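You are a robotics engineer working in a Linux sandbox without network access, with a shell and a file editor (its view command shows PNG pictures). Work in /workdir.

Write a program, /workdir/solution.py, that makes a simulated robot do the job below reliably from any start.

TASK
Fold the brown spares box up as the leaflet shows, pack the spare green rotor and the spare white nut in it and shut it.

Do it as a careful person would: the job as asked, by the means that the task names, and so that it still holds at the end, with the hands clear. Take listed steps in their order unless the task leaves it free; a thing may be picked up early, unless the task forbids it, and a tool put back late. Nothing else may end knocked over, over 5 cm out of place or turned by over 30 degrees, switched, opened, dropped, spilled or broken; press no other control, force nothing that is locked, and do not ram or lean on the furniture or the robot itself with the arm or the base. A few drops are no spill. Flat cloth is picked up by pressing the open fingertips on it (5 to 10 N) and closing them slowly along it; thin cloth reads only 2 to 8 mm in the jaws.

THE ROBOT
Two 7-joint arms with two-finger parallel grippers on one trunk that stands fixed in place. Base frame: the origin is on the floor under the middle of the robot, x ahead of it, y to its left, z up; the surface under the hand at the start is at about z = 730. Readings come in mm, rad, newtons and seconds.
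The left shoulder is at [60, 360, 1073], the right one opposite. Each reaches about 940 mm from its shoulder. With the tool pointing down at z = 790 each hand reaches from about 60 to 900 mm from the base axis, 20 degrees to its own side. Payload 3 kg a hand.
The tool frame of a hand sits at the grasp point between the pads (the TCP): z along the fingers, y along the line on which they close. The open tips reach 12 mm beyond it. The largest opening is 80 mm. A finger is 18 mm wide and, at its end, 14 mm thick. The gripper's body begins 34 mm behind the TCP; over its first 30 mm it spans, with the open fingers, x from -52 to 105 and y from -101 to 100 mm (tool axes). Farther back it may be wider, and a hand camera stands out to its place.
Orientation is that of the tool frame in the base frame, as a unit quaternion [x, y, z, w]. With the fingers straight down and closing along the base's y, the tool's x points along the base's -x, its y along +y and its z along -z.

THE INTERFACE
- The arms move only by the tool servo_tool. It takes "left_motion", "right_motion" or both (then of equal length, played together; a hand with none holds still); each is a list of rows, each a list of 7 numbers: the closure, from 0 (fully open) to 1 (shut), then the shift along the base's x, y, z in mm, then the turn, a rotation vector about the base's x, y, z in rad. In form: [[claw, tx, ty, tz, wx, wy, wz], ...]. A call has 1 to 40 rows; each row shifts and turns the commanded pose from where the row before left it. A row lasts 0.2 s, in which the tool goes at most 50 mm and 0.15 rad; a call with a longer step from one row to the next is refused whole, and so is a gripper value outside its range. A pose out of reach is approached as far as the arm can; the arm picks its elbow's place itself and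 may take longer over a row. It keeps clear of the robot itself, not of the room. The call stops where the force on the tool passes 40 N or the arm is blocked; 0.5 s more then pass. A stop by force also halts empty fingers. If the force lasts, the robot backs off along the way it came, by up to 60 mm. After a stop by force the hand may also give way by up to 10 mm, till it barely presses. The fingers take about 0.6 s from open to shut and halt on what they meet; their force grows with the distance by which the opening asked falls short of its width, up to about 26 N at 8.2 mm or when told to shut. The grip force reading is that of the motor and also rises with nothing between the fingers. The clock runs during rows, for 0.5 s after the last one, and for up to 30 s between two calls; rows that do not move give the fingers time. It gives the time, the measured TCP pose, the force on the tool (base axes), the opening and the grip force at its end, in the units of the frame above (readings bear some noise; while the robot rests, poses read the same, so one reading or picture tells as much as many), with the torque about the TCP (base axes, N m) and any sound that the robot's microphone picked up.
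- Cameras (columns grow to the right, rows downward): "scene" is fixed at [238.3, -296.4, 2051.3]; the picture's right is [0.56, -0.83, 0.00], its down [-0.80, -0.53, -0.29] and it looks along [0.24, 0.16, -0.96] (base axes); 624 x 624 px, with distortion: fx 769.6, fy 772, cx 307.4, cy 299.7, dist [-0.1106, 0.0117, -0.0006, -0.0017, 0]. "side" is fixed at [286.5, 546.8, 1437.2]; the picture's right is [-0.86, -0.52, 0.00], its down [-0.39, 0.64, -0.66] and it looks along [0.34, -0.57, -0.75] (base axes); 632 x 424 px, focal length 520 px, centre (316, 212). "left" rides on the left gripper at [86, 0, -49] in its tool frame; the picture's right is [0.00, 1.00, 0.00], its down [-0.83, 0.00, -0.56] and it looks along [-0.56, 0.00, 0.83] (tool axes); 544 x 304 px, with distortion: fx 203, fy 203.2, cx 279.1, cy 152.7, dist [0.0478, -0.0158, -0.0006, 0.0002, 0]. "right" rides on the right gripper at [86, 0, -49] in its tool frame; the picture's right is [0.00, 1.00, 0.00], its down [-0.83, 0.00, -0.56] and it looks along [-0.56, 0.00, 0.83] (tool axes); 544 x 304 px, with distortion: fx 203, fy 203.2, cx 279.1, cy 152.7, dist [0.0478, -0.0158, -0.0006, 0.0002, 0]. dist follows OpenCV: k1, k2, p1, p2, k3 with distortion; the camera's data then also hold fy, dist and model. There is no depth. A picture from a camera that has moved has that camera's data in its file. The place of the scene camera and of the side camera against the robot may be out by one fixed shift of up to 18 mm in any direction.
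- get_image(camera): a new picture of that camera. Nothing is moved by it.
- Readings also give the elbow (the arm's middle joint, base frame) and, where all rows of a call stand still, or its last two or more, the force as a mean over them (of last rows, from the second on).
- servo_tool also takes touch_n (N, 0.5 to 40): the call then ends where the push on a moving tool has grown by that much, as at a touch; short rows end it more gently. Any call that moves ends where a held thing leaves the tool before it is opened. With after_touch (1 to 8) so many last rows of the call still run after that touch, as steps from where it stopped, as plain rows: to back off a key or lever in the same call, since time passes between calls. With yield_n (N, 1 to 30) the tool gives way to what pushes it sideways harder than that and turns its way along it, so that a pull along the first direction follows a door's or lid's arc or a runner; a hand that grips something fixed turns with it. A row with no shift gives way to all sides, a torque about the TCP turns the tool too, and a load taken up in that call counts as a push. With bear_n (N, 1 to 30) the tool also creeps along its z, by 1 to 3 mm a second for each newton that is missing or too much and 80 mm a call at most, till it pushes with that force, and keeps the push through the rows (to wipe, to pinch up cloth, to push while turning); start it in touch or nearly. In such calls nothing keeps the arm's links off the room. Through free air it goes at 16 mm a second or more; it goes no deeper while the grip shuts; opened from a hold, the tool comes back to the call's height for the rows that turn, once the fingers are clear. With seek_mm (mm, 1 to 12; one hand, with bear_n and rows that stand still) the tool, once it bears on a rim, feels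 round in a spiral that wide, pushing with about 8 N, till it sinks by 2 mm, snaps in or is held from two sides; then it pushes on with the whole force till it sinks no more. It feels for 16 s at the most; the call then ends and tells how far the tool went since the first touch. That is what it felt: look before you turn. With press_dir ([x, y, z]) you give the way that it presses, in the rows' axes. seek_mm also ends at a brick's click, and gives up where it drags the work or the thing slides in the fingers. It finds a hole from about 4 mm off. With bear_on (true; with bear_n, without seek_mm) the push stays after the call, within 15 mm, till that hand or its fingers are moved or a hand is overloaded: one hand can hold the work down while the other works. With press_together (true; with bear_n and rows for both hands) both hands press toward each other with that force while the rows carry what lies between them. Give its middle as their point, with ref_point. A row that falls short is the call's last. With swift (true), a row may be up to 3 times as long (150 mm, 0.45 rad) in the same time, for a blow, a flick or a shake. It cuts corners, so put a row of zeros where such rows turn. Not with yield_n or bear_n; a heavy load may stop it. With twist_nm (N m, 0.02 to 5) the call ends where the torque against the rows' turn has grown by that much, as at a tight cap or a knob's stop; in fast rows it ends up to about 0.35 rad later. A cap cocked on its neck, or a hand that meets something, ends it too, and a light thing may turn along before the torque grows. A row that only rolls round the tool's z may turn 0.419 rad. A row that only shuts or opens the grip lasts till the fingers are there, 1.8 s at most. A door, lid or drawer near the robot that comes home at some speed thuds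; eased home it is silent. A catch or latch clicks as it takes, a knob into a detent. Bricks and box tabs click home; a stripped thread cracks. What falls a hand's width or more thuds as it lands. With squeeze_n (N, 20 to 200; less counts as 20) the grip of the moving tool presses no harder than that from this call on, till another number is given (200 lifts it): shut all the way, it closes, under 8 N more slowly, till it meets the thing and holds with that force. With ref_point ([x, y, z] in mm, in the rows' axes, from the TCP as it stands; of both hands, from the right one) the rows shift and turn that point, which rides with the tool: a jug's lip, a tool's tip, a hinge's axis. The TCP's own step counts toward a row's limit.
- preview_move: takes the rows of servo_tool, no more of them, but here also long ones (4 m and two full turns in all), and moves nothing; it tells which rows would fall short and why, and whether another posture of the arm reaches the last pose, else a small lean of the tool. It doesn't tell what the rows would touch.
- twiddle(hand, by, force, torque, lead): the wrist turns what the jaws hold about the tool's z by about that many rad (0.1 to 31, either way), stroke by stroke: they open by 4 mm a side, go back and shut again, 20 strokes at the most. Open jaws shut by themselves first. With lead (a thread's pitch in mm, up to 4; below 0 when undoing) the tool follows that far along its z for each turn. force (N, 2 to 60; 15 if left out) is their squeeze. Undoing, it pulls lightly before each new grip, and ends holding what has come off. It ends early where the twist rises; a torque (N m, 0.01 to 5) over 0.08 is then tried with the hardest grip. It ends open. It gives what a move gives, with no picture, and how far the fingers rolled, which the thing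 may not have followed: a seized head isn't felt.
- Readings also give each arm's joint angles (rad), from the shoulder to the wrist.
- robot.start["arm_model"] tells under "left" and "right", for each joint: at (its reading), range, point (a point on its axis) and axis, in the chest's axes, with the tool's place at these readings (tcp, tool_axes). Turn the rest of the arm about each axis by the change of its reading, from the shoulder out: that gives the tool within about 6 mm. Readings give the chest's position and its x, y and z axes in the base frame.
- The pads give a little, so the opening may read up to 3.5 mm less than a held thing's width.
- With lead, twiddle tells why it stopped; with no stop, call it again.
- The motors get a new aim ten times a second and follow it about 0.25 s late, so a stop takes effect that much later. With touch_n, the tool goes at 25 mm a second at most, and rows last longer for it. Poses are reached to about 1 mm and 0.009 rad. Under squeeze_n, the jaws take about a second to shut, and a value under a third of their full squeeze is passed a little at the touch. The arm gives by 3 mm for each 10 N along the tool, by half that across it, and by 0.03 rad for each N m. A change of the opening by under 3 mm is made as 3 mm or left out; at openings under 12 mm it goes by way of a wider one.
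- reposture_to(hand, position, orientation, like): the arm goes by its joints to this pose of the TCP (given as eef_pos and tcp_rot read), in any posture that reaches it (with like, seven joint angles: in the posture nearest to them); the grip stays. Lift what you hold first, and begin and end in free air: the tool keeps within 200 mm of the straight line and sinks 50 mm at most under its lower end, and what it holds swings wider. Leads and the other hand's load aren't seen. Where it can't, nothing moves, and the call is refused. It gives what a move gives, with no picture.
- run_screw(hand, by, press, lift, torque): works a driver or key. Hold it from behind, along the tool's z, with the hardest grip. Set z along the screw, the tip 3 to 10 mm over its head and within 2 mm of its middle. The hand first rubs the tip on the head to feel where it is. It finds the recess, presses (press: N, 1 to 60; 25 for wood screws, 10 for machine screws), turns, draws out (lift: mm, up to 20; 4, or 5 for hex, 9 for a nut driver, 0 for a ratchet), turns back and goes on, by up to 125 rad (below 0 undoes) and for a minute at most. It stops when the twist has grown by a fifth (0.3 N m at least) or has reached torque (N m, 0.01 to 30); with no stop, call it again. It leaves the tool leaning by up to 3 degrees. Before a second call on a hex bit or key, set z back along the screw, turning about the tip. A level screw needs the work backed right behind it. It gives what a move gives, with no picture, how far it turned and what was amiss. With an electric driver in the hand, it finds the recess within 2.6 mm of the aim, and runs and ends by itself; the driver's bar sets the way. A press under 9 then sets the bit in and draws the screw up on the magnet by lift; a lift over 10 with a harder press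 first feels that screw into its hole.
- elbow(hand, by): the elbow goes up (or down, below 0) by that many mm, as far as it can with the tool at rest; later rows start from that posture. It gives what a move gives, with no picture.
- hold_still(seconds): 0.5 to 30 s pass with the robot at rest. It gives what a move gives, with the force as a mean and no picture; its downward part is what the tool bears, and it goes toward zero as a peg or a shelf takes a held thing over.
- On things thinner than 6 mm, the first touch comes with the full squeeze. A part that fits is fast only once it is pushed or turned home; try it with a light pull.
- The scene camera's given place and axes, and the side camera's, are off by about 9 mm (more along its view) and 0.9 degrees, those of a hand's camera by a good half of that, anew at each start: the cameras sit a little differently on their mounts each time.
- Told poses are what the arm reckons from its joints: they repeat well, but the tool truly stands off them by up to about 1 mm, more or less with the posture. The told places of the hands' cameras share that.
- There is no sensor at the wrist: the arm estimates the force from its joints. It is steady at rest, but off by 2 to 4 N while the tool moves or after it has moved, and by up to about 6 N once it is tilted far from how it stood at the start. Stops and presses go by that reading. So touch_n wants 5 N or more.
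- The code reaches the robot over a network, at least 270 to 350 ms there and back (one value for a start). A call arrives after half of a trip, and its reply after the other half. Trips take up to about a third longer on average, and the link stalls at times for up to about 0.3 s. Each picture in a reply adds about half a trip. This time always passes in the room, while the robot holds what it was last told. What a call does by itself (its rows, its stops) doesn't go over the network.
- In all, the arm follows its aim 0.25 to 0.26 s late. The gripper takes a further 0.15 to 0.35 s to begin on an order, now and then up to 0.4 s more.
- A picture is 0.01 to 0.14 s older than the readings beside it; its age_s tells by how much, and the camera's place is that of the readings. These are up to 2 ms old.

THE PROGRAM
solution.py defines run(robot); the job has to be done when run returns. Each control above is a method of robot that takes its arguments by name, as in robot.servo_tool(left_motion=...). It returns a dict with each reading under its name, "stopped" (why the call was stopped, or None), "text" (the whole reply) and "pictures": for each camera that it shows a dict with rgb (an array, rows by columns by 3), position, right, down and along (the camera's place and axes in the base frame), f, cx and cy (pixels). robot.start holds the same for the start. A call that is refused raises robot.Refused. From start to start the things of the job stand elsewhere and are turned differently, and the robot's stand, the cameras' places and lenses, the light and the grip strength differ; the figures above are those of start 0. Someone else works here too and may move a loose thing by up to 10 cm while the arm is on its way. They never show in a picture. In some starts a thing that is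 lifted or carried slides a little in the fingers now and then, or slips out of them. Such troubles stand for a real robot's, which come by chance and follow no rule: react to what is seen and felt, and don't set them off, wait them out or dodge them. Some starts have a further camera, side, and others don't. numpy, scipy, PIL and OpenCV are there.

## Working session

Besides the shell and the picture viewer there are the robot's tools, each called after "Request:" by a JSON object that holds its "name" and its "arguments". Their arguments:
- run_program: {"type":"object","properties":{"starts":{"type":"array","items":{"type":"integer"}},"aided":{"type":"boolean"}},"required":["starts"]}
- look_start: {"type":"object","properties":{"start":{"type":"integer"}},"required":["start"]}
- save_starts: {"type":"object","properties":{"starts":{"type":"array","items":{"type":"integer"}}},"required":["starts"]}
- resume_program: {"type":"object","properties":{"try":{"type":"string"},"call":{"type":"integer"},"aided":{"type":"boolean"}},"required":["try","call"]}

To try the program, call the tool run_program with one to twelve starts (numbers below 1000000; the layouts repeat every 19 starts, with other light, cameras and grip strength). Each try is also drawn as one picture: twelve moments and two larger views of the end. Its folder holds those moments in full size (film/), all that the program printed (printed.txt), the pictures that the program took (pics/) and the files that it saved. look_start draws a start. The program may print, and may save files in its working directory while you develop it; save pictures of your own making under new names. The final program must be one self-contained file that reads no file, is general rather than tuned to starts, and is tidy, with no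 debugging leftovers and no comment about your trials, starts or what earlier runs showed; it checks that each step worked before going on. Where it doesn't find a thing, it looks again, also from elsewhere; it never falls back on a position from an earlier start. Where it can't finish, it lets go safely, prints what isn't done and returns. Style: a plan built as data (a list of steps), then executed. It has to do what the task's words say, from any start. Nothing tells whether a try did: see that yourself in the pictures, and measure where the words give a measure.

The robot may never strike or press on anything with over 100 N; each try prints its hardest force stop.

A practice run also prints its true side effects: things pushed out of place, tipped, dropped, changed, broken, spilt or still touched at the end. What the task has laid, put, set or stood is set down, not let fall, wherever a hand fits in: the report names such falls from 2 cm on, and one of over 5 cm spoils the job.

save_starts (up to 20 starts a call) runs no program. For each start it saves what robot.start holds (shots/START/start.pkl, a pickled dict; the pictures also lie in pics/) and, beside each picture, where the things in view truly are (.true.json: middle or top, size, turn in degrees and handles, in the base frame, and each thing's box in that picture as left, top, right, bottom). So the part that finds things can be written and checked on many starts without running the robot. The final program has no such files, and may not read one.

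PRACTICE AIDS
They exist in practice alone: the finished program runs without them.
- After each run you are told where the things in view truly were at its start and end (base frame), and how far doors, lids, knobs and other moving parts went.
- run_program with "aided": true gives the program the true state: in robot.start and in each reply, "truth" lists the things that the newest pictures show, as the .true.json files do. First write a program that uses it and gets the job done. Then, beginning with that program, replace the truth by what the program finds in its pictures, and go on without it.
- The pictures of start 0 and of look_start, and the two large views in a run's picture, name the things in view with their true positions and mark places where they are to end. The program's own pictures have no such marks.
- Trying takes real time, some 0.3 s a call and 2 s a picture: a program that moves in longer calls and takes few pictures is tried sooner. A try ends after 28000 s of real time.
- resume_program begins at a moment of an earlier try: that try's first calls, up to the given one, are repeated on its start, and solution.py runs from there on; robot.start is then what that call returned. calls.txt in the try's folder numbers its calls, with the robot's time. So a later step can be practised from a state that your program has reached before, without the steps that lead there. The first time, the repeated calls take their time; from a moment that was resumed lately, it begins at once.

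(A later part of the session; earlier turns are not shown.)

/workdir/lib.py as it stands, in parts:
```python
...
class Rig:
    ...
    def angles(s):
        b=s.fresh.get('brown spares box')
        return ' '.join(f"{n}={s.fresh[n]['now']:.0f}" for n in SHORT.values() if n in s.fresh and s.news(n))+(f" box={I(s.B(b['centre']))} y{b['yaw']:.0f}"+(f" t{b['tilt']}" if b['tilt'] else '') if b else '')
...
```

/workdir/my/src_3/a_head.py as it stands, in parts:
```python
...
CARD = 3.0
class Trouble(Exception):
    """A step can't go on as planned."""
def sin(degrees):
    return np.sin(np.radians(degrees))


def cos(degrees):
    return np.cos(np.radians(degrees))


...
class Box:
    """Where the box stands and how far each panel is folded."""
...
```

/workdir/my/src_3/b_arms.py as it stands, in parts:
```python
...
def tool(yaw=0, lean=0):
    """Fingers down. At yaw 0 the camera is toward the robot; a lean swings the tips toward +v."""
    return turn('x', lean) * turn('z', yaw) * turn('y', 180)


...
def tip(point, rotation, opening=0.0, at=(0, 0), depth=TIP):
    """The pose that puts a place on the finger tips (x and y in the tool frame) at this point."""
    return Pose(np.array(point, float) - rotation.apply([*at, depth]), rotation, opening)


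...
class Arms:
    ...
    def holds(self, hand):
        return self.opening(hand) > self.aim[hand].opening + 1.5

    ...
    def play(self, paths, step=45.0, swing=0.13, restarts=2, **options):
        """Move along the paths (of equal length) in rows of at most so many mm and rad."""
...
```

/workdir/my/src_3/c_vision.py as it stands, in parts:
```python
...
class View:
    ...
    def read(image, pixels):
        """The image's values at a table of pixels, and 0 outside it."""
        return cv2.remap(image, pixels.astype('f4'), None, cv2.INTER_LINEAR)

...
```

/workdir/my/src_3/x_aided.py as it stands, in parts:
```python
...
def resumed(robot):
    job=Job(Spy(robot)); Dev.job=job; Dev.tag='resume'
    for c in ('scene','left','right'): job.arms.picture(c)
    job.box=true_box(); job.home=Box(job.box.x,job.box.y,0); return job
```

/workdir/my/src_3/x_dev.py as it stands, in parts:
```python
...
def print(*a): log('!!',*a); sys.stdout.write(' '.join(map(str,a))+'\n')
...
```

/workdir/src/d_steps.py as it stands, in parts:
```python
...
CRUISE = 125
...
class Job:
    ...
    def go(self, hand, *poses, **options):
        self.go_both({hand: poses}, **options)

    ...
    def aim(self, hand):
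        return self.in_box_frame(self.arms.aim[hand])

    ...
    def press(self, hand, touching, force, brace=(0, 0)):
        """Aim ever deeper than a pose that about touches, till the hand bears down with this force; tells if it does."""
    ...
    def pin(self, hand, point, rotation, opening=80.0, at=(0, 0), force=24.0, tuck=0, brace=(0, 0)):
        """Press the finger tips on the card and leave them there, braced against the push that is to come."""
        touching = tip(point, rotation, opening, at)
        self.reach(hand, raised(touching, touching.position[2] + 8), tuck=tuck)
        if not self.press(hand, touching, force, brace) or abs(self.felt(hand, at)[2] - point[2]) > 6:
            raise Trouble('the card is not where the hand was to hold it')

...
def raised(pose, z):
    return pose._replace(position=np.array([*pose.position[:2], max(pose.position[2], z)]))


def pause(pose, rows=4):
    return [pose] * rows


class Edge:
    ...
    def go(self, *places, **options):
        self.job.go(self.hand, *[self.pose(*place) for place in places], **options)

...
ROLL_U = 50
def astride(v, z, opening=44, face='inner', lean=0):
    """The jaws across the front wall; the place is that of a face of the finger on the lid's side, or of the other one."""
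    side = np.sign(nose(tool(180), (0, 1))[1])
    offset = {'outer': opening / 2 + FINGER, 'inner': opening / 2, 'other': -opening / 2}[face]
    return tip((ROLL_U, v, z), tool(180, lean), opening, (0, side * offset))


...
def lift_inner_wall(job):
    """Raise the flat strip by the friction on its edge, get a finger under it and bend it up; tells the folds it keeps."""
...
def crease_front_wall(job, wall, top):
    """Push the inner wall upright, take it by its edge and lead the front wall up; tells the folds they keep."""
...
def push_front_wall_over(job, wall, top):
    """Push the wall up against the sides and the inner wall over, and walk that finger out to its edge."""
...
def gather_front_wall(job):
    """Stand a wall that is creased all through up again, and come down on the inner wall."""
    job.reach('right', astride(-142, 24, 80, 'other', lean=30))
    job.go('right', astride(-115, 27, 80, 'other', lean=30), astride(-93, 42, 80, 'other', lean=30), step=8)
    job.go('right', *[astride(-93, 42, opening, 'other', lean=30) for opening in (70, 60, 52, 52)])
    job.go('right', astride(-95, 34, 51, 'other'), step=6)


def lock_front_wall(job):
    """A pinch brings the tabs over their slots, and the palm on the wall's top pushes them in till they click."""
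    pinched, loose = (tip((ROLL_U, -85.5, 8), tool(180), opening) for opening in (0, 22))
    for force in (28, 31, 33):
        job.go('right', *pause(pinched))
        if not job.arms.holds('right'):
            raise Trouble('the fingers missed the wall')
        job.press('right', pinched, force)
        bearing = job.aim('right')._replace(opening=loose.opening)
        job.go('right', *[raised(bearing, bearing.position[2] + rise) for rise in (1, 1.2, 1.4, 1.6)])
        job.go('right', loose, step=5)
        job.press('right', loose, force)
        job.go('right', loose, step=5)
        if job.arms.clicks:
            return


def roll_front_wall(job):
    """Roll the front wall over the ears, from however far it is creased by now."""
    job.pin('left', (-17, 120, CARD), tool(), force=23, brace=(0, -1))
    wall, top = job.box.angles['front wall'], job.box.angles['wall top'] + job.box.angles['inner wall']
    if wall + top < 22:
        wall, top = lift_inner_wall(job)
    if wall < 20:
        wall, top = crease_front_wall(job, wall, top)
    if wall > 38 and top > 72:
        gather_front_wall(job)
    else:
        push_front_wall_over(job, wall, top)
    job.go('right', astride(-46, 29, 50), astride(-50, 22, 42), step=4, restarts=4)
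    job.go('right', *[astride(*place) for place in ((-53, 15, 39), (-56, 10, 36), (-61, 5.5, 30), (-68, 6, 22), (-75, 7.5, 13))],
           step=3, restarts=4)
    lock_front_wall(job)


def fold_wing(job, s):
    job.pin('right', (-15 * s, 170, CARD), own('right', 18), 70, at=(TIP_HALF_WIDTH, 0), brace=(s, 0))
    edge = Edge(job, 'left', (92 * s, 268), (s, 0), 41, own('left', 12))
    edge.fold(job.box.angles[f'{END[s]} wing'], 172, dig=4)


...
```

```bash
cd /workdir && awk '/^\[346\]/{f=1} f' runs/101_start38/log.txt | head -9 | cut -c1-200; echo; awk '/^\[299\]/{f=1} f' runs/099_start39/log.txt | head -9 | cut -c1-200; for s in 38 39 40 42; do my/A 160 250 101_start$s LS RS LF RF LB RB | grep -E "turn_e" | awk 'NR%2==0' | cut -c1-80; done; my/C 313 101_start38
```

```text
[346] lock_front_wall  (l F 1,0,6) R 51,-85,20 e 5,3,16 F 0,2,2 w22.4 stopped in row 2 (right hand): the force on the tool passed its limit at 40 N | WT=65 IW=102 box=1,-3 y0 R:body-WT-0 R:body-IW-0
!! While trying to roll the front wall over the ears: stopped in row 2 (right hand): the force on the tool passed its limit at 40 N (the readings are from after the stop); the commanded pose is now th
[348] lift_off  L -17,198,124 e 0,0,-1 F -1,0,2 R 51,-86,124 e 0,-1,-2 F 0,-1,0 w22.4 | WT=60 BW=2 LID=2 box=5,-12 y1 t16
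  reposture
  reposture
[356] stand_back  L 0,300,192 e 0,0,0 F -1,-2,2 R 0,-140,191 e 0,0,0 F 0,0,0 | FW=51 WT=42 IW=70 BW=-0 LID=3 RF=86 LF=87 box=16,-124 y-28
>> at 550,-97 y-28.3 err 1.8,-1.6,0.4 FW=50(51) WT=54(42) IW=56(70) LS=85(88) RS=90(88) LF=91(87) RF=83(86) q0.91 clicks 0
== slide to 535,30 [-31, -15, -42, -45, -13]
[368] fly  L -97,37,125 e -1,17,0 F 1,-1,2 stopped in row 9 (right hand): the force on the tool passed its limit at 43 N (the readings are from after the | LID=0 box=-2,1 y-0

[299] push_front_wall_over  (l F 0,4,6) R 58,-79,67 e 8,-8,19 F 3,-3,5 w56.6 stopped in row 6 (right hand): the force on the tool passed its limit at 46 N | WT=62 IW=22 RS=84 RF=106 LS=84 LF=106 box=8
!! While trying to roll the front wall over the ears: stopped in row 6 (right hand): the force on the tool passed its limit at 46 N (the readings are from after the stop); the commanded pose is now th
[301] lift_off  L -14,200,124 e 1,-1,-1 F 0,1,2 R 56,-78,123 e -2,1,-2 F 1,-1,1 w57.2 | FW=52 WT=36 IW=9 RS=78 RF=82 LF=88 box=1,68 y4
  reposture
  reposture
[311] stand_back  L 0,300,192 e 0,0,1 F 1,0,1 R 0,-140,192 e 0,0,0 F 2,-1,1 | box=1,68 y4
>> at 535,93 y4.0 err -1.2,0.8,-0.0 FW=54(52) WT=-12(36) IW=59(9) LS=89(84) RS=79(78) LF=84(88) RF=76(82) q0.92 clicks 0
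  reposture
[326] reach  L -17,120,22 e 0,0,-1 F -1,1,1 |
170 turn_e LS=82.8 RS=91.6 LF=-40.2 RF=-38.9 LB=87.3 RB=-38.9 w 59.5 0.1 z 15.3
184 turn_e LS=82.9 RS=82.6 LF=-40.2 RF=-38.9 LB=87.3 RB=87.3 w 59.5 0.1 z 15.3
216 turn_e LS=81.4 RS=82.6 LF=87.5 RF=-38.9 LB=87.2 RB=87.3 w 0.0 21.5 z 101.6
229 turn_e LS=81.4 RS=79.3 LF=87.4 RF=85.9 LB=87.2 RB=87.3 w 0.0 21.4 z 101.9
178 turn_e LS=82.8 RS=91.7 LF=-40.1 RF=-39.0 LB=87.8 RB=-39.0 w 59.9 0.1 z 15.1
191 turn_e LS=83.1 RS=82.7 LF=-40.1 RF=-39.0 LB=87.8 RB=87.1 w 59.9 0.0 z 15.1
222 turn_e LS=80.8 RS=82.7 LF=88.4 RF=-39.0 LB=87.8 RB=87.1 w 0.0 25.8 z 102.1
235 turn_e LS=80.8 RS=81.5 LF=88.4 RF=85.8 LB=87.8 RB=87.1 w 0.0 25.4 z 101.7
177 turn_e LS=82.8 RS=91.9 LF=-40.1 RF=-39.2 LB=88.3 RB=-39.2 w 59.5 0.0 z 15.3
192 turn_e LS=83.2 RS=82.7 LF=-40.1 RF=-39.2 LB=88.2 RB=88.4 w 59.5 0.1 z 15.3
227 turn_e LS=81.6 RS=82.7 LF=88.1 RF=-39.2 LB=88.2 RB=88.4 w 0.0 34.2 z 102.1
241 turn_e LS=81.6 RS=81.7 LF=88.0 RF=86.5 LB=88.2 RB=88.4 w 0.0 34.5 z 102.1
172 turn_e LS=82.9 RS=91.9 LF=-40.9 RF=-39.4 LB=88.1 RB=-39.4 w 59.8 0.5 z 14.8
185 turn_e LS=83.8 RS=82.7 LF=-40.9 RF=-39.4 LB=88.1 RB=88.7 w 59.8 0.0 z 14.8
220 turn_e LS=82.1 RS=82.7 LF=87.7 RF=-39.4 LB=88.1 RB=88.7 w 0.0 33.7 z 101.4
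231 turn_e LS=82.1 RS=89.8 LF=87.5 RF=82.8 LB=87.9 RB=88.5 w 0.0 33.9 z 47.4
236 turn_e LS=82.1 RS=77.1 LF=87.5 RF=83.7 LB=87.9 RB=88.5 w 0.0 34.4 z 101.7
132 313.4 s servo_tool
```

```bash
cd /workdir && sed -n '/^def hand_boxes/,/^def sdf/p' kin.py; grep -n "^== turn the back" -A1 runs/101_start38/log.txt | cut -c1-80;  grep -n "^== turn the back" -B3 runs/101_start38/log.txt | cut -c1-80; awk '$2>140 && $2<156' runs/101_start38/calls.txt
```

```text
def hand_boxes(w=0.):
    """(lo,hi) boxes in the tool frame"""
    g=w/2
    B=[((-9,g,-8),(9,g+14,11.7)),((-9,-g-14,-8),(9,-g,11.7)),
       ((-10.5,g,-34),(10.5,g+26,-8)),((-10.5,-g-26,-34),(10.5,-g,-8)),
       ((-22,-101,-50),(22,100,-34)),((-32,-103,-112),(32,101,-50)),
       ((-52,-22,-93),(-29,22,-49)),((30,-22,-70),(105,22,-38)),
       ((-40,-40,-160),(40,40,-100))]
    return [(np.array(a,float),np.array(b,float)) for a,b in B]
def box_pts(lo,hi,d=12):
    ax=[np.linspace(lo[i],hi[i],max(2,int((hi[i]-lo[i])/d)+2)) for i in range(3)]
    P=np.stack(np.meshgrid(*ax,indexing='ij'),-1).reshape(-1,3)
    return P[((np.abs(P-lo)<1e-6)|(np.abs(P-hi)<1e-6)).sum(1)>=1]
_c={}
def hand_pts(w):
    k=round(w)
    if k not in _c: _c[k]=np.vstack([box_pts(*b) for b in hand_boxes(w)])
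    return _c[k]
def sdf(P,boxes):
62:== turn the back ears in
63-  reposture
59-  reposture
60-[144] stand_back  L 0,300,191 e 0,0,0 F -1,-1,2 R 0,-140,191 e 0,0,0 F 0,-1,0
61->> at 535,29 y-0.6 err 0.6,0.7,-0.1 RS=90(92) RF=-40(-39) RB=-15(-39) q0.99 c
62:== turn the back ears in
60 140.6 s reposture_to
61 142.6 s reposture_to
62 144.5 s servo_tool
63 144.8 s get_image
64 145.3 s get_image
65 152.2 s reposture_to
66 154.2 s servo_tool
```

```bash
cd /workdir && cat > src/t.py <<'EOF'
def run(robot):
    job=resumed(robot,'101_start38')
    job.box=Box(535,29,-0.2,job.box.angles)
    job.arms.aim['left']=job.arms.aim['left']._replace(position=job.arms.aim['left'].position-(2,-1,9))
    pinched, loose = (tip((ROLL_U, -85.5, 8), tool(180), opening) for opening in (0, 22))
    job.go('right', *pause(loose))
    job.press('right', loose, 20)
    bearing = job.aim('right')._replace(opening=0)
    job.go('right', *[raised(bearing, bearing.position[2] + rise) for rise in (0.2, 0.4, 0.6, 0.8)])
    job.go('right', *pause(bearing))
    job.go('right', bearing._replace(position=bearing.position-(0,0,4)),step=2)
    bearing = job.aim('right')._replace(opening=loose.opening)
    job.go('right', *[raised(bearing, bearing.position[2] + rise) for rise in (1, 1.2, 1.4, 1.6)])
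    job.go('right', loose, step=5)
    job.press('right', loose, 28)
    job.go('right', loose, step=5)
EOF
./B t
```

```text
(no output)
```

Request:
{"name": "resume_program", "arguments": {"try": "101_start38", "call": 132, "aided": true}}

```text
start 38: the program ran to its end; ended at 334 s after 15 calls; force stops 0; side effects: spares box is still touched; spares box inner is still touched; spares box lid is still touched; spares box roll is still touched; picture: runs/102_start38/film.png
truly, at the start (base frame, mm): brown spares box middle [541.0, -29.0, 731.0], turned -7.0 degrees; spare green rotor middle [562.0, -396.0, 746.0], turned -139.0 degrees; brown spares box inside top [541.0, -27.0, 733.0], turned -7.0 degrees; spare white nut middle [550.0, -301.0, 743.0], turned -169.0 degrees; grey tray middle [562.0, -362.0, 735.0], turned -169.0 degrees; brown spares box left side middle [421.0, -15.0, 731.0], turned to 0.0 degrees (shut 90.0, open 0.0); brown spares box inner wall middle [521.0, -196.0, 731.0], turned to 0.0 degrees (shut 90.0, open 0.0); brown spares box left back ear middle [435.0, 97.0, 731.0], turned to 0.0 degrees (shut 90.0, open 0.0); brown spares box back wall middle [554.0, 83.0, 731.0], turned to -0.0 degrees (shut 90.0, open 0.0); brown spares box wall top middle [525.0, -169.0, 731.0], turned to -0.0 degrees (shut 90.0, open 0.0); brown spares box left front ear middle [408.0, -129.0, 731.0], turned to -0.0 degrees (shut 90.0, open 0.0); brown spares box front wall middle [528.0, -142.0, 731.0], turned to -0.0 degrees (shut 90.0, open 0.0); brown spares box right side middle [661.0, -43.0, 731.0], turned to 0.0 degrees (shut 90.0, open 0.0); brown spares box left lid wing middle [458.0, 207.0, 731.0], turned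 to 0.0 degrees (shut 90.0, open 0.0); brown spares box lid middle [567.0, 191.0, 731.0], turned to 0.0 degrees (shut 90.0, open 0.0); brown spares box right back ear middle [674.0, 69.0, 731.0], turned to 0.0 degrees (shut 90.0, open 0.0)
truly, at the end (base frame, mm): brown spares box middle [534.0, 29.0, 731.0], turned 0.0 degrees; spare green rotor middle [562.0, -396.0, 746.0], turned -139.0 degrees; brown spares box inside top [534.0, 31.0, 733.0], turned 0.0 degrees; spare white nut middle [550.0, -301.0, 743.0], turned -169.0 degrees; brown spares box right front ear middle [602.0, -58.0, 756.0], turned to 89.5 degrees (shut 90.0, open 0.0); brown spares box back wall middle [535.0, 142.0, 731.0], turned to -0.0 degrees (shut 90.0, open 0.0); brown spares box front wall middle [534.0, -61.0, 756.0], turned to 88.8 degrees (shut 90.0, open 0.0); brown spares box inner wall middle [534.0, -49.0, 758.0], turned to 92.5 degrees (shut 90.0, open 0.0); brown spares box wall top middle [534.0, -58.0, 780.0], turned to 75.5 degrees (shut 90.0, open 0.0); brown spares box left back ear middle [465.0, 116.0, 756.0], turned to 87.1 degrees (shut 90.0, open 0.0); brown spares box right back ear middle [605.0, 115.0, 756.0], turned to 87.2 degrees (shut 90.0, open 0.0); brown spares box right side middle [631.0, 28.0, 756.0], turned to 88.5 degrees (shut 90.0, open 0.0); brown spares box lid middle [536.0, 250.0, 731.0], turned to 0.0 degrees (shut 90.0, open 0.0); brown spares box left front ear middle [466.0, -57.0, 756.0], turned to 89.5 degrees (shut 90.0, open 0.0); brown spares box left lid wing middle [425.0, 254.0, 732.0], turned to 0.2 degrees (shut 90.0, open 0.0); brown spares box left side middle [437.0, 29.0, 756.0], turned to 88.5 degrees (shut 90.0, open 0.0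)
truly, parts that move: brown spares box left side turns from 90 (shut) to 0 (open) degrees: 0 at the start, 0 to 161.4 on the way, 88.5 at the end; brown spares box inner wall turns from 90 (shut) to 0 (open) degrees: 0 at the start, -0.4 to 116.8 on the way, 92.5 at the end; brown spares box left back ear turns from 90 (shut) to 0 (open) degrees: 0 at the start, -78.9 to 168.8 on the way, 87.1 at the end; brown spares box back wall turns from 90 (shut) to 0 (open) degrees: -0 at the start, -0.2 to 3.8 on the way, -0 at the end; brown spares box wall top turns from 90 (shut) to 0 (open) degrees: -0 at the start, -0.7 to 79.7 on the way, 75.5 at the end; brown spares box left front ear turns from 90 (shut) to 0 (open) degrees: -0 at the start, -78.9 to 169.1 on the way, 89.5 at the end; brown spares box front wall turns from 90 (shut) to 0 (open) degrees: -0 at the start, -0 to 91.5 on the way, 88.8 at the end; brown spares box right side turns from 90 (shut) to 0 (open) degrees: 0 at the start, 0 to 160.7 on the way, 88.5 at the end
```

```bash
cd /workdir && my/G 102 "." 1,40 | cut -c1-150; my/A 300 400 102 FW WT IW
```

```text
[317] run  (l F -2,5,26) R 49,-82,20 e -1,3,1 F -1,0,6 w22.4 | FW=90 WT=56 IW=111 RS=88 RF=90 RB=87 LS=88 LF=90 LB=87
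[318] press  R 49,-82,20 e 1,5,8 F 1,1,18 w22.1 | WT=63 IW=103
[319] press  R 50,-82,19 e 2,5,9 F 1,1,22 w22.1 | WT=76 IW=91
[320] press  R 50,-82,18 e 3,6,11 F 1,0,26 w22.1 | WT=80 IW=88
[323] run  R 50,-82,18 e 3,6,10 F 3,0,22 w18.4 | WT=77 IW=92
[325] run  R 50,-82,19 e 3,5,11 F 1,-1,25 w18.0 |
[326] run  R 50,-82,19 e 3,5,15 F -1,-3,36 w17.7 | IW=93
[328] run  R 50,-82,19 e 3,5,13 F 0,-2,30 w21.8 |
[330] run  R 49,-82,19 e -1,3,-1 F 0,0,3 w21.8 | WT=75
[331] press  R 50,-82,18 e 2,5,9 F 0,-1,22 w21.8 | WT=78 IW=89
[332] press  R 50,-82,18 e 3,5,12 F 1,0,28 w21.8 |
[334] run  R 49,-82,19 e -1,3,-1 F 1,0,2 w21.8 | WT=76 IW=92
317 run FW=89.9 WT=55.9 IW=110.7 w 22.4 0.6 z 20.5
318 press FW=89.9 WT=63.3 IW=103.0 w 22.1 1.0 z 19.9
319 press FW=88.7 WT=75.9 IW=91.4 w 22.1 1.2 z 18.6
320 press FW=88.7 WT=79.7 IW=87.5 w 22.1 0.6 z 18.2
323 run FW=88.8 WT=77.1 IW=91.8 w 18.4 18.8 z 18.5
325 run FW=88.9 WT=76.5 IW=92.8 w 18.0 17.2 z 18.6
326 run FW=88.9 WT=76.3 IW=93.3 w 17.7 18.8 z 18.6
328 run FW=88.8 WT=76.2 IW=93.3 w 21.8 0.0 z 18.6
330 run FW=88.8 WT=74.6 IW=93.4 w 21.8 0.5 z 18.8
331 press FW=88.8 WT=78.5 IW=89.4 w 21.8 0.7 z 18.3
332 press FW=88.7 WT=78.7 IW=89.2 w 21.8 0.3 z 18.3
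334 run FW=88.8 WT=76.0 IW=92.0 w 21.8 1.1 z 18.6
```

```bash
cd /workdir && python3 - <<'EOF'
p='src/d_steps.py'; s=open(p).read()
old=s[s.index("def lock_front_wall(job):"):s.index("def fold_wing(job, s):")]
new='''def lock_front_wall(job):
    """The palm flattens the wall's top, a pinch brings the tabs over their slots, and the palm pushes them in till they click."""
    spread = astride(-57, 8, 34)
    pinched, loose = (tip((ROLL_U, -85.5, 8), tool(180), opening) for opening in (0, 22))
    job.go('right', astride(-46, 29, 50), astride(-50, 22, 42), astride(-53, 15, 39), step=4, restarts=4)
    for _ in range(3):
        job.go('right', spread, step=3, restarts=4)
        job.press('right', spread, 27)
        job.go('right', astride(-61, 6, 30), astride(-68, 6.5, 22), astride(-75, 7.5, 13), step=3, restarts=4)
        job.go('right', *pause(pinched))
        if not job.arms.holds('right'):
            raise Trouble('the fingers missed the wall')
        job.press('right', pinched, 28)
        bearing = job.aim('right')._replace(opening=loose.opening)
        job.go('right', *[raised(bearing, bearing.position[2] + rise) for rise in (1, 1.2, 1.4, 1.6)])
        job.go('right', loose, step=5)
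        job.press('right', loose, 28)
        job.go('right', loose, step=5)
        if job.arms.clicks:
            return


def roll_front_wall(job):
    """Roll the front wall over the ears, from however far it is creased by now."""
    job.pin('left', (-17, 120, CARD), tool(), force=23, brace=(0, -1))
    wall, top = job.box.angles['front wall'], job.box.angles['wall top'] + job.box.angles['inner wall']
    if wall + top < 22:
        wall, top = lift_inner_wall(job)
    if wall < 20:
        wall, top = crease_front_wall(job, wall, top)
    try:
        if wall > 38 and top > 72:
            gather_front_wall(job)
        else:
            push_front_wall_over(job, wall, top)
        lock_front_wall(job)
    finally:
        wide = job.aim('right')._replace(opening=78)
        job.go('right', *pause(wide), raised(wide, CRUISE), step=20)


'''
s=s.replace(old,new)
open(p,'w').write(s)
EOF
cat > src/t.py <<'EOF'
def run(robot):
    job=resumed(robot,'101_start38'); play(job,4,5)
EOF
./B t; grep "^== roll the front" -B2 runs/101_start38/log.txt | cut -c1-60;  awk '$2>235 && $2<246' runs/101_start38/calls.txt
```

```text
[237] stand_back  L 0,300,192 e 0,0,0 F 0,0,2 R 0,-140,191 e
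>> at 534,29 y-0.7 err -0.0,-0.2,-0.1 LF=93(87) RF=92(86) q0
== roll the front wall over the ears
98 236.9 s servo_tool
99 237.3 s get_image
100 237.8 s get_image
101 245.5 s reposture_to
```

Request:
{"name": "resume_program", "arguments": {"try": "101_start38", "call": 100, "aided": true}}

```text
start 38: the program ran to its end; ended at 482 s after 133 calls; force stops 1, the hardest at 40 N; side effects: none; picture: runs/103_start38/film.png
truly, at the start (base frame, mm): brown spares box middle [541.0, -29.0, 731.0], turned -7.0 degrees; spare green rotor middle [562.0, -396.0, 746.0], turned -139.0 degrees; brown spares box inside top [541.0, -27.0, 733.0], turned -7.0 degrees; spare white nut middle [550.0, -301.0, 743.0], turned -169.0 degrees; grey tray middle [562.0, -362.0, 735.0], turned -169.0 degrees; brown spares box left side middle [421.0, -15.0, 731.0], turned to 0.0 degrees (shut 90.0, open 0.0); brown spares box inner wall middle [521.0, -196.0, 731.0], turned to 0.0 degrees (shut 90.0, open 0.0); brown spares box left back ear middle [435.0, 97.0, 731.0], turned to 0.0 degrees (shut 90.0, open 0.0); brown spares box back wall middle [554.0, 83.0, 731.0], turned to -0.0 degrees (shut 90.0, open 0.0); brown spares box wall top middle [525.0, -169.0, 731.0], turned to -0.0 degrees (shut 90.0, open 0.0); brown spares box left front ear middle [408.0, -129.0, 731.0], turned to -0.0 degrees (shut 90.0, open 0.0); brown spares box front wall middle [528.0, -142.0, 731.0], turned to -0.0 degrees (shut 90.0, open 0.0); brown spares box right side middle [661.0, -43.0, 731.0], turned to 0.0 degrees (shut 90.0, open 0.0); brown spares box left lid wing middle [458.0, 207.0, 731.0], turned to 0.0 degrees (shut 90.0, open 0.0); brown spares box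 lid middle [567.0, 191.0, 731.0], turned to 0.0 degrees (shut 90.0, open 0.0); brown spares box right back ear middle [674.0, 69.0, 731.0], turned to 0.0 degrees (shut 90.0, open 0.0)
truly, at the end (base frame, mm): brown spares box middle [533.0, 28.0, 732.0], turned -1.0 degrees; spare green rotor middle [562.0, -396.0, 746.0], turned -139.0 degrees; brown spares box inside top [533.0, 30.0, 733.0], turned -1.0 degrees; spare white nut middle [550.0, -301.0, 743.0], turned -169.0 degrees; brown spares box wall top middle [532.0, -58.0, 780.0], turned to 89.8 degrees (shut 90.0, open 0.0); brown spares box front wall middle [532.0, -61.0, 756.0], turned to 89.4 degrees (shut 90.0, open 0.0); brown spares box inner wall middle [532.0, -54.0, 756.0], turned to 89.4 degrees (shut 90.0, open 0.0); brown spares box right front ear middle [599.0, -59.0, 756.0], turned to 89.6 degrees (shut 90.0, open 0.0); brown spares box left front ear middle [464.0, -57.0, 756.0], turned to 89.6 degrees (shut 90.0, open 0.0); brown spares box lid flap middle [537.0, 353.0, 732.0], turned to 0.0 degrees (shut 90.0, open 0.0); brown spares box lid middle [536.0, 250.0, 731.0], turned to -0.0 degrees (shut 90.0, open 0.0); brown spares box right lid wing middle [647.0, 251.0, 732.0], turned to 0.1 degrees (shut 90.0, open 0.0); brown spares box left lid wing middle [425.0, 254.0, 732.0], turned to 0.1 degrees (shut 90.0, open 0.0); brown spares box right side middle [630.0, 27.0, 756.0], turned to 89.4 degrees (shut 90.0, open 0.0); brown spares box left side middle [436.0, 30.0, 756.0], turned to 89.5 degrees (shut 90.0, open 0.0); brown spares box back wall middle [535.0, 142.0, 731.0], turned to -0.0 degrees (shut 90.0, open 0.0)
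truly, parts that move: brown spares box left side turns from 90 (shut) to 0 (open) degrees: 0 at the start, 0 to 161.4 on the way, 89.5 at the end; brown spares box inner wall turns from 90 (shut) to 0 (open) degrees: 0 at the start, -0.9 to 109.4 on the way, 89.4 at the end; brown spares box left back ear turns from 90 (shut) to 0 (open) degrees: 0 at the start, -78.9 to 168.8 on the way, 87 at the end; brown spares box back wall turns from 90 (shut) to 0 (open) degrees: -0 at the start, -0.2 to 2.8 on the way, -0 at the end; brown spares box wall top turns from 90 (shut) to 0 (open) degrees: -0 at the start, -0.8 to 92.8 on the way, 89.8 at the end; brown spares box left front ear turns from 90 (shut) to 0 (open) degrees: -0 at the start, -78.9 to 169.1 on the way, 89.6 at the end; brown spares box front wall turns from 90 (shut) to 0 (open) degrees: -0 at the start, -0 to 91.5 on the way, 89.4 at the end; brown spares box right side turns from 90 (shut) to 0 (open) degrees: 0 at the start, 0 to 160.7 on the way, 89.4 at the end
```

```bash
cd /workdir && my/G 103 "push" 1,40 | cut -c1-150
```

```text
[302] push  R 52,-87,66 e 2,-1,5 F 1,-5,10 w63.2 | FW=92 WT=47 IW=44 RS=82 RF=98 LF=99
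[304] push  R 50,-71,49 e 0,1,2 F 0,0,4 w58.1 | WT=54 IW=59 RS=85 RF=95 LS=85 LF=95
[306] lock  R 50,-72,28 e 0,1,2 F 0,2,4 w38.8 | FW=89 WT=70 IW=71 RS=87 RF=92 LS=87 LF=92
[307] lock  R 50,-74,21 e 0,0,2 F 0,0,2 w34.3 | WT=73 IW=76
[308] press  R 50,-74,18 e 3,1,9 F 3,1,16 w34.7 | WT=82 IW=68 RF=89 LF=89
[311] press  (l F 2,0,1) R 50,-75,17 e 4,2,12 F 0,0,1 w33.7 stopped in row 2 (right hand): the held thing left the tool; the commanded pose is now the
[312] press  L -18,119,15 e 2,0,9 F -4,3,28 |
[314] press  R 50,-75,17 e 4,2,12 F 2,0,24 w34.0 | IW=58
[315] press  R 50,-75,17 e 4,2,15 F 1,-1,29 w34.0 |
[318] lock  R 50,-80,19 e 0,2,0 F 0,6,-1 w23.1 | WT=88 IW=75 box=0,-1 y0 t1
[319] lock  R 49,-82,20 e -1,3,0 F -1,8,-1 w21.1 | WT=83 IW=82 box=0,-2 y-0
[321] press  (l F -1,3,11) R 50,-82,18 e 2,5,8 F 2,0,2 w19.7 STOP3r 40 N | WT=80 IW=86 box=0,-2 y0
[322] press  L -17,117,15 e 2,-2,9 F -2,1,28 | box=0,-2 y0
[324] press  R 49,-83,18 e 1,4,9 F -1,4,20 w19.0 | WT=78 IW=90 box=0,-2 y0
[325] press  R 49,-84,18 e 2,4,11 F 0,4,26 w18.7 | box=0,-2 y0
[327] lock  R 49,-84,18 e 2,3,10 F 1,5,20 w22.4 | box=0,-2 y0
[328] lock  R 49,-85,20 e -1,1,0 F 0,3,0 w22.8 | box=0,-2 y0
[330] press  R 49,-85,19 e 2,2,9 F 2,3,18 w22.8 | box=0,-2 y0
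[331] press  R 49,-85,19 e 3,3,13 F 1,2,26 w22.8 | box=0,-2 y0
[332] lock  R 49,-85,19 e -1,1,0 F 0,4,0 w22.8 | box=0,-2 y0
[334] lock  R 49,-76,20 e -1,-2,0 F -1,-5,2 w34.3 | FW=87 WT=76 IW=74 box=0,-2 y0
[337] press  (l F 1,0,2) R 49,-76,18 e 2,-1,8 F -2,-1,5 w34.0 stopped in row 3 (right hand): the held thing left the tool; the commanded pose is now t
[338] press  L -18,117,15 e 2,-1,9 F -1,1,26 | box=0,-2 y0
[340] press  R 49,-75,18 e 2,0,8 F 1,-2,19 w35.0 | WT=87 IW=62 box=0,-2 y0
[341] press  R 49,-75,17 e 3,1,12 F 0,-4,27 w35.4 | WT=89 IW=60 box=0,-2 y0
[343] lock  (l F 1,-1,2) R 49,-78,17 e -1,4,-2 F -3,-1,4 w28.2 stopped in row 4 (right hand): the held thing left the tool; the commanded pose is now 
[344] lock  L -18,117,15 e 2,-1,9 F -2,1,27 | WT=88
[346] lock  R 50,-82,18 e 0,0,-1 F -3,-1,0 w20.1 | WT=80 IW=87
[348] lock  R 50,-83,20 e 0,2,0 F 0,5,-2 w17.0 | FW=89 WT=75 IW=95
[349] press  R 50,-84,19 e 3,3,9 F 0,5,17 w16.7 |
[350] press  R 50,-84,19 e 4,4,13 F 1,5,25 w16.3 | IW=96
[352] lock  R 50,-84,19 e 4,3,11 F 1,5,22 w22.1 |
[353] lock  R 51,-86,20 e 1,0,0 F 0,2,0 w22.4 |
[355] press  R 51,-85,19 e 3,2,9 F 1,2,18 w22.4 | IW=94
[356] press  R 51,-85,19 e 4,2,13 F 1,2,26 w22.4 |
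[358] lock  R 50,-85,19 e 0,0,-1 F 0,2,1 w22.4 |
[359] lock  R 50,-76,19 e 0,-2,0 F 0,-4,1 w34.0 | FW=87 IW=76
[361] press  R 51,-75,18 e 3,0,9 F 2,-4,18 w34.3 | WT=79 IW=71
[362] press  R 51,-75,18 e 4,1,12 F 1,-3,26 w34.7 | WT=83 IW=66
[364] lock  (l F -1,0,4) R 50,-78,18 e 0,4,-1 F 0,-1,0 w28.6 stopped in row 5 (right hand): the held thing left the tool; the commanded pose is now th
```

```bash
cd /workdir && python3 - <<'EOF'
p='src/d_steps.py'; s=open(p).read()
old=s[s.index("def lock_front_wall(job):"):s.index("def roll_front_wall(job):")]
new='''def lock_front_wall(job):
    """A pinch brings the tabs over their slots; the palm bears on the wall while the jaws work them in till they click."""
    pinched, loose = (tip((ROLL_U, -85.5, 8), tool(180), opening) for opening in (0, 22))
    job.go('right', astride(-46, 29, 50), astride(-50, 22, 42), step=4, restarts=4)
    job.go('right', *[astride(*place) for place in ((-53, 15, 39), (-56, 10, 36), (-61, 7, 30), (-68, 7, 22), (-75, 8, 13))],
           step=3, restarts=4)
    for shift in (2, 1, 3):
        job.go('right', *pause(pinched))
        if not job.arms.holds('right'):
            raise Trouble('the fingers missed the wall')
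        job.press('right', pinched, 28)
        for opening, across in ((13, -shift), (0, shift), (loose.opening, 0)):
            bearing = job.aim('right')._replace(opening=opening)
            job.go('right', *[bearing._replace(position=bearing.position + (0, across, rise)) for rise in (0.5, 0.2, 0.5, 0.2, 0.5)])
        job.go('right', loose, step=5)
        job.press('right', loose, 28)
        job.go('right', loose, step=5)
        if job.arms.clicks:
            return


'''
s=s.replace(old,new)
open(p,'w').write(s)
EOF
./B t
```

```text
(no output)
```

Request:
{"name": "resume_program", "arguments": {"try": "101_start38", "call": 100, "aided": true}}

```text
start 38: the program ran to its end; ended at 381 s after 74 calls; force stops 0; side effects: none; picture: runs/104_start38/film.png
truly, at the start (base frame, mm): brown spares box middle [541.0, -29.0, 731.0], turned -7.0 degrees; spare green rotor middle [562.0, -396.0, 746.0], turned -139.0 degrees; brown spares box inside top [541.0, -27.0, 733.0], turned -7.0 degrees; spare white nut middle [550.0, -301.0, 743.0], turned -169.0 degrees; grey tray middle [562.0, -362.0, 735.0], turned -169.0 degrees; brown spares box left side middle [421.0, -15.0, 731.0], turned to 0.0 degrees (shut 90.0, open 0.0); brown spares box inner wall middle [521.0, -196.0, 731.0], turned to 0.0 degrees (shut 90.0, open 0.0); brown spares box left back ear middle [435.0, 97.0, 731.0], turned to 0.0 degrees (shut 90.0, open 0.0); brown spares box back wall middle [554.0, 83.0, 731.0], turned to -0.0 degrees (shut 90.0, open 0.0); brown spares box wall top middle [525.0, -169.0, 731.0], turned to -0.0 degrees (shut 90.0, open 0.0); brown spares box left front ear middle [408.0, -129.0, 731.0], turned to -0.0 degrees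 (shut 90.0, open 0.0); brown spares box front wall middle [528.0, -142.0, 731.0], turned to -0.0 degrees (shut 90.0, open 0.0); brown spares box right side middle [661.0, -43.0, 731.0], turned to 0.0 degrees (shut 90.0, open 0.0); brown spares box left lid wing middle [458.0, 207.0, 731.0], turned to 0.0 degrees (shut 90.0, open 0.0); brown spares box lid middle [567.0, 191.0, 731.0], turned to 0.0 degrees (shut 90.0, open 0.0); brown spares box right back ear middle [674.0, 69.0, 731.0], turned to 0.0 degrees (shut 90.0, open 0.0)
truly, at the end (base frame, mm): brown spares box middle [533.0, 30.0, 731.0], turned -1.0 degrees; spare green rotor middle [562.0, -396.0, 746.0], turned -139.0 degrees; brown spares box inside top [533.0, 32.0, 733.0], turned -1.0 degrees; spare white nut middle [550.0, -301.0, 743.0], turned -169.0 degrees; brown spares box wall top middle [532.0, -56.0, 780.0], turned to 83.3 degrees (shut 90.0, open 0.0); brown spares box front wall middle [532.0, -59.0, 756.0], turned to 89.4 degrees (shut 90.0, open 0.0); brown spares box inner wall middle [532.0, -52.0, 757.0], turned to 95.8 degrees (shut 90.0, open 0.0); brown spares box right front ear middle [600.0, -57.0, 756.0], turned to 89.6 degrees (shut 90.0, open 0.0); brown spares box left front ear middle [465.0, -55.0, 756.0], turned to 89.6 degrees (shut 90.0, open 0.0); brown spares box lid flap middle [537.0, 355.0, 732.0], turned to 0.0 degrees (shut 90.0, open 0.0); brown spares box lid middle [536.0, 251.0, 731.0], turned to 0.0 degrees (shut 90.0, open 0.0); brown spares box right lid wing middle [646.0, 253.0, 732.0], turned to 0.1 degrees (shut 90.0, open 0.0); brown spares box left lid wing middle [425.0, 256.0, 732.0], turned to 0.2 degrees (shut 90.0, open 0.0); brown spares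 box right side middle [630.0, 29.0, 756.0], turned to 88.9 degrees (shut 90.0, open 0.0); brown spares box left side middle [436.0, 31.0, 756.0], turned to 88.9 degrees (shut 90.0, open 0.0); brown spares box back wall middle [534.0, 143.0, 731.0], turned to -0.0 degrees (shut 90.0, open 0.0)
truly, parts that move: brown spares box left side turns from 90 (shut) to 0 (open) degrees: 0 at the start, 0 to 88.9 on the way, 88.9 at the end; brown spares box inner wall turns from 90 (shut) to 0 (open) degrees: 0 at the start, -0.5 to 119 on the way, 95.8 at the end; brown spares box left back ear turns from 90 (shut) to 0 (open) degrees: 0 at the start, 0 to 87.2 on the way, 87.1 at the end; brown spares box back wall turns from 90 (shut) to 0 (open) degrees: -0 at the start, -0 to 3.3 on the way, -0 at the end; brown spares box wall top turns from 90 (shut) to 0 (open) degrees: -0 at the start, -0.7 to 83.3 on the way, 83.3 at the end; brown spares box left front ear turns from 90 (shut) to 0 (open) degrees: -0 at the start, -0 to 98.8 on the way, 89.6 at the end; brown spares box front wall turns from 90 (shut) to 0 (open) degrees: -0 at the start, -0 to 91.5 on the way, 89.4 at the end; brown spares box right side turns from 90 (shut) to 0 (open) degrees: 0 at the start, 0 to 88.9 on the way, 88.9 at the end
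```

```bash
cd /workdir && my/G 104 "push" 1,40 | cut -c1-150
```

```text
[303] push  R 52,-87,66 e 2,-1,5 F 0,-7,11 w63.6 | FW=92 WT=44 IW=47 RS=82 RF=98 LF=99
[305] push  R 50,-71,49 e 0,1,2 F 1,0,4 w57.5 | WT=52 IW=61 RS=85 RF=95 LS=85 LF=95
[306] lock  R 50,-71,35 e 0,0,1 F 2,1,4 w42.8 | FW=89 WT=59 IW=75 RF=91 LF=91
[309] lock  R 51,-84,20 e 1,-3,1 F 0,-7,3 w13.3 | FW=90 WT=63 IW=112 RS=88 LS=88
[311] lock  (l F 2,0,2) R 51,-84,20 e 1,2,1 F -1,1,0 w9.9 stopped in row 2 (right hand): the held thing left the tool; the commanded pose is now the m
[312] lock  L -17,118,15 e 2,-1,9 F 2,1,25 |
[314] lock  R 49,-85,20 e -1,1,0 F 1,3,-1 w9.2 |
[315] press  R 49,-85,20 e 2,2,10 F 0,1,18 w9.2 |
[317] press  R 49,-85,20 e 3,3,14 F 1,2,25 w9.2 |
[318] lock  R 49,-85,19 e 3,5,13 F 3,7,22 w13.3 | WT=70 IW=107
[320] lock  R 49,-85,19 e 3,3,12 F 2,2,23 w9.2 | IW=109
[323] lock  R 49,-85,19 e 2,3,12 F 2,1,23 w22.4 |
[324] lock  R 49,-85,20 e -1,0,0 F -1,2,1 w22.4 | WT=67 IW=105
[326] press  R 49,-85,19 e 2,2,9 F 1,2,17 w22.4 | WT=73 IW=99 RF=90 LF=90
[327] press  R 49,-85,19 e 3,3,14 F 0,1,26 w22.4 |
[329] lock  R 49,-85,20 e -1,0,0 F 0,2,0 w22.4 | WT=68 IW=104
[331] lock  R 49,-85,20 e -1,0,0 F -1,3,0 w9.2 | IW=112
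[333] press  R 49,-85,20 e 2,2,10 F 1,2,19 w9.2 |
[334] press  R 49,-85,20 e 3,2,14 F 1,4,26 w9.2 |
[336] lock  R 49,-86,19 e 2,3,13 F 0,5,23 w13.3 | WT=70 IW=108
[338] lock  R 49,-85,19 e 2,2,12 F 0,4,22 w9.2 | WT=71
[341] lock  R 49,-86,19 e 2,2,12 F 1,2,21 w22.4 | WT=70
[342] lock  R 49,-86,20 e -1,0,0 F 0,3,-1 w22.4 | WT=67 IW=104
[344] press  R 49,-85,19 e 2,2,9 F 2,1,16 w22.4 | WT=73 IW=100
[345] press  R 49,-85,19 e 3,2,14 F 1,0,25 w22.4 |
[346] lock  R 48,-85,20 e -2,0,0 F 0,1,-1 w22.4 | WT=68 IW=104
[349] lock  R 49,-85,20 e -1,0,1 F -1,2,0 w9.2 | IW=112
[351] press  R 49,-85,20 e 1,2,11 F 0,2,18 w9.2 |
[352] press  R 49,-85,20 e 2,2,14 F -1,1,26 w9.2 |
[354] lock  R 48,-86,19 e 2,4,13 F 1,9,21 w13.3 | WT=70 IW=109
[356] lock  R 48,-85,18 e 2,2,11 F 1,3,19 w9.5 heard: click, click | WT=81 IW=100
[359] lock  R 48,-85,18 e 2,2,10 F 2,2,18 w22.4 | IW=98
[360] lock  R 49,-86,20 e -1,-1,1 F -1,-1,-1 w22.4 |
[362] press  R 48,-86,18 e 1,1,8 F 1,-1,13 w22.4 |
[363] press  R 48,-86,18 e 2,2,14 F 0,-1,25 w22.4 | WT=82 IW=97
[365] lock  R 49,-86,20 e -1,0,1 F 0,-1,-1 w22.4 |
[369] roll  R 49,-85,127 e -1,0,2 F 0,0,0 w78.5 |
>> at 534,30 y-0.6 err 1.3,-0.1,0.0 FW=86(89) WT=110(83) IW=79(96) LS=90(89) RS=89(89) LF=88(90) RF=87(90) q0.92 clicks 2
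```

```bash
cd /workdir && cat > my/T <<'EOF'
#!/usr/bin/env python3
# my/T try: tab position during the lock
import sys,glob,pickle,numpy as np
for d in sorted(glob.glob('/workdir/runs/'+sys.argv[1]+'*')):
    print(d.split('/')[-1]); f=open(d+'/data.pkl','rb'); T={}; last=None; n=0
    while True:
        try: r,aim,w=pickle.load(f)
        except EOFError: break
        for t in r.get('truth') or []: T[t['name']]=t
        try: a,b,c=[T['brown spares box '+k]['now'] for k in ('front wall','wall top','inner wall')]
        except KeyError: continue
        if a+b+c<255: continue
        h=np.radians(np.cumsum([a,b,c])); L=np.array([48,7,49])
        v=-89-L@np.cos(h); z=1.5+L@np.sin(h); ck='click' in r['text']
        key=(round(v,1),round(z,1),round(r['right_gripper_width']))
        if key!=last or ck: print(f" {r['t']:.0f} {w[:5]} FW{a:.1f} WT{b:.1f} IW{c:.1f} tab v{v:.1f} z{z:.1f} w{r['right_gripper_width']} Fz{r['right_force'][2]:.0f}",'CLICK'*ck)
        last=key; n+=1 if (n or ck) else 0
        if n>int(sys.argv[2]) if len(sys.argv)>2 else n>1: break
EOF
chmod +x my/T; my/T 104; my/T 101_start39; my/T 101_start4; my/T 103 | tail -22; my/T 099
```

```text
104_start38
101_start39
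101_start40
103_start38
099_start38Traceback (most recent call last):
  File "/workdir/my/T", line 14, in <module>
    v=-89-L@np.cos(h); z=1.5+L@np.sin(h); ck='click' in r['text']
                                                        ~^^^^^^^^
KeyError: 'text'
Traceback (most recent call last):
  File "/workdir/my/T", line 14, in <module>
    v=-89-L@np.cos(h); z=1.5+L@np.sin(h); ck='click' in r['text']
                                                        ~^^^^^^^^
KeyError: 'text'
Traceback (most recent call last):
  File "/workdir/my/T", line 14, in <module>
    v=-89-L@np.cos(h); z=1.5+L@np.sin(h); ck='click' in r['text']
                                                        ~^^^^^^^^
KeyError: 'text'
Traceback (most recent call last):
  File "/workdir/my/T", line 14, in <module>
    v=-89-L@np.cos(h); z=1.5+L@np.sin(h); ck='click' in r['text']
                                                        ~^^^^^^^^
KeyError: 'text'
Traceback (most recent call last):
  File "/workdir/my/T", line 14, in <module>
    v=-89-L@np.cos(h); z=1.5+L@np.sin(h); ck='click' in r['text']
                                                        ~^^^^^^^^
KeyError: 'text'
```

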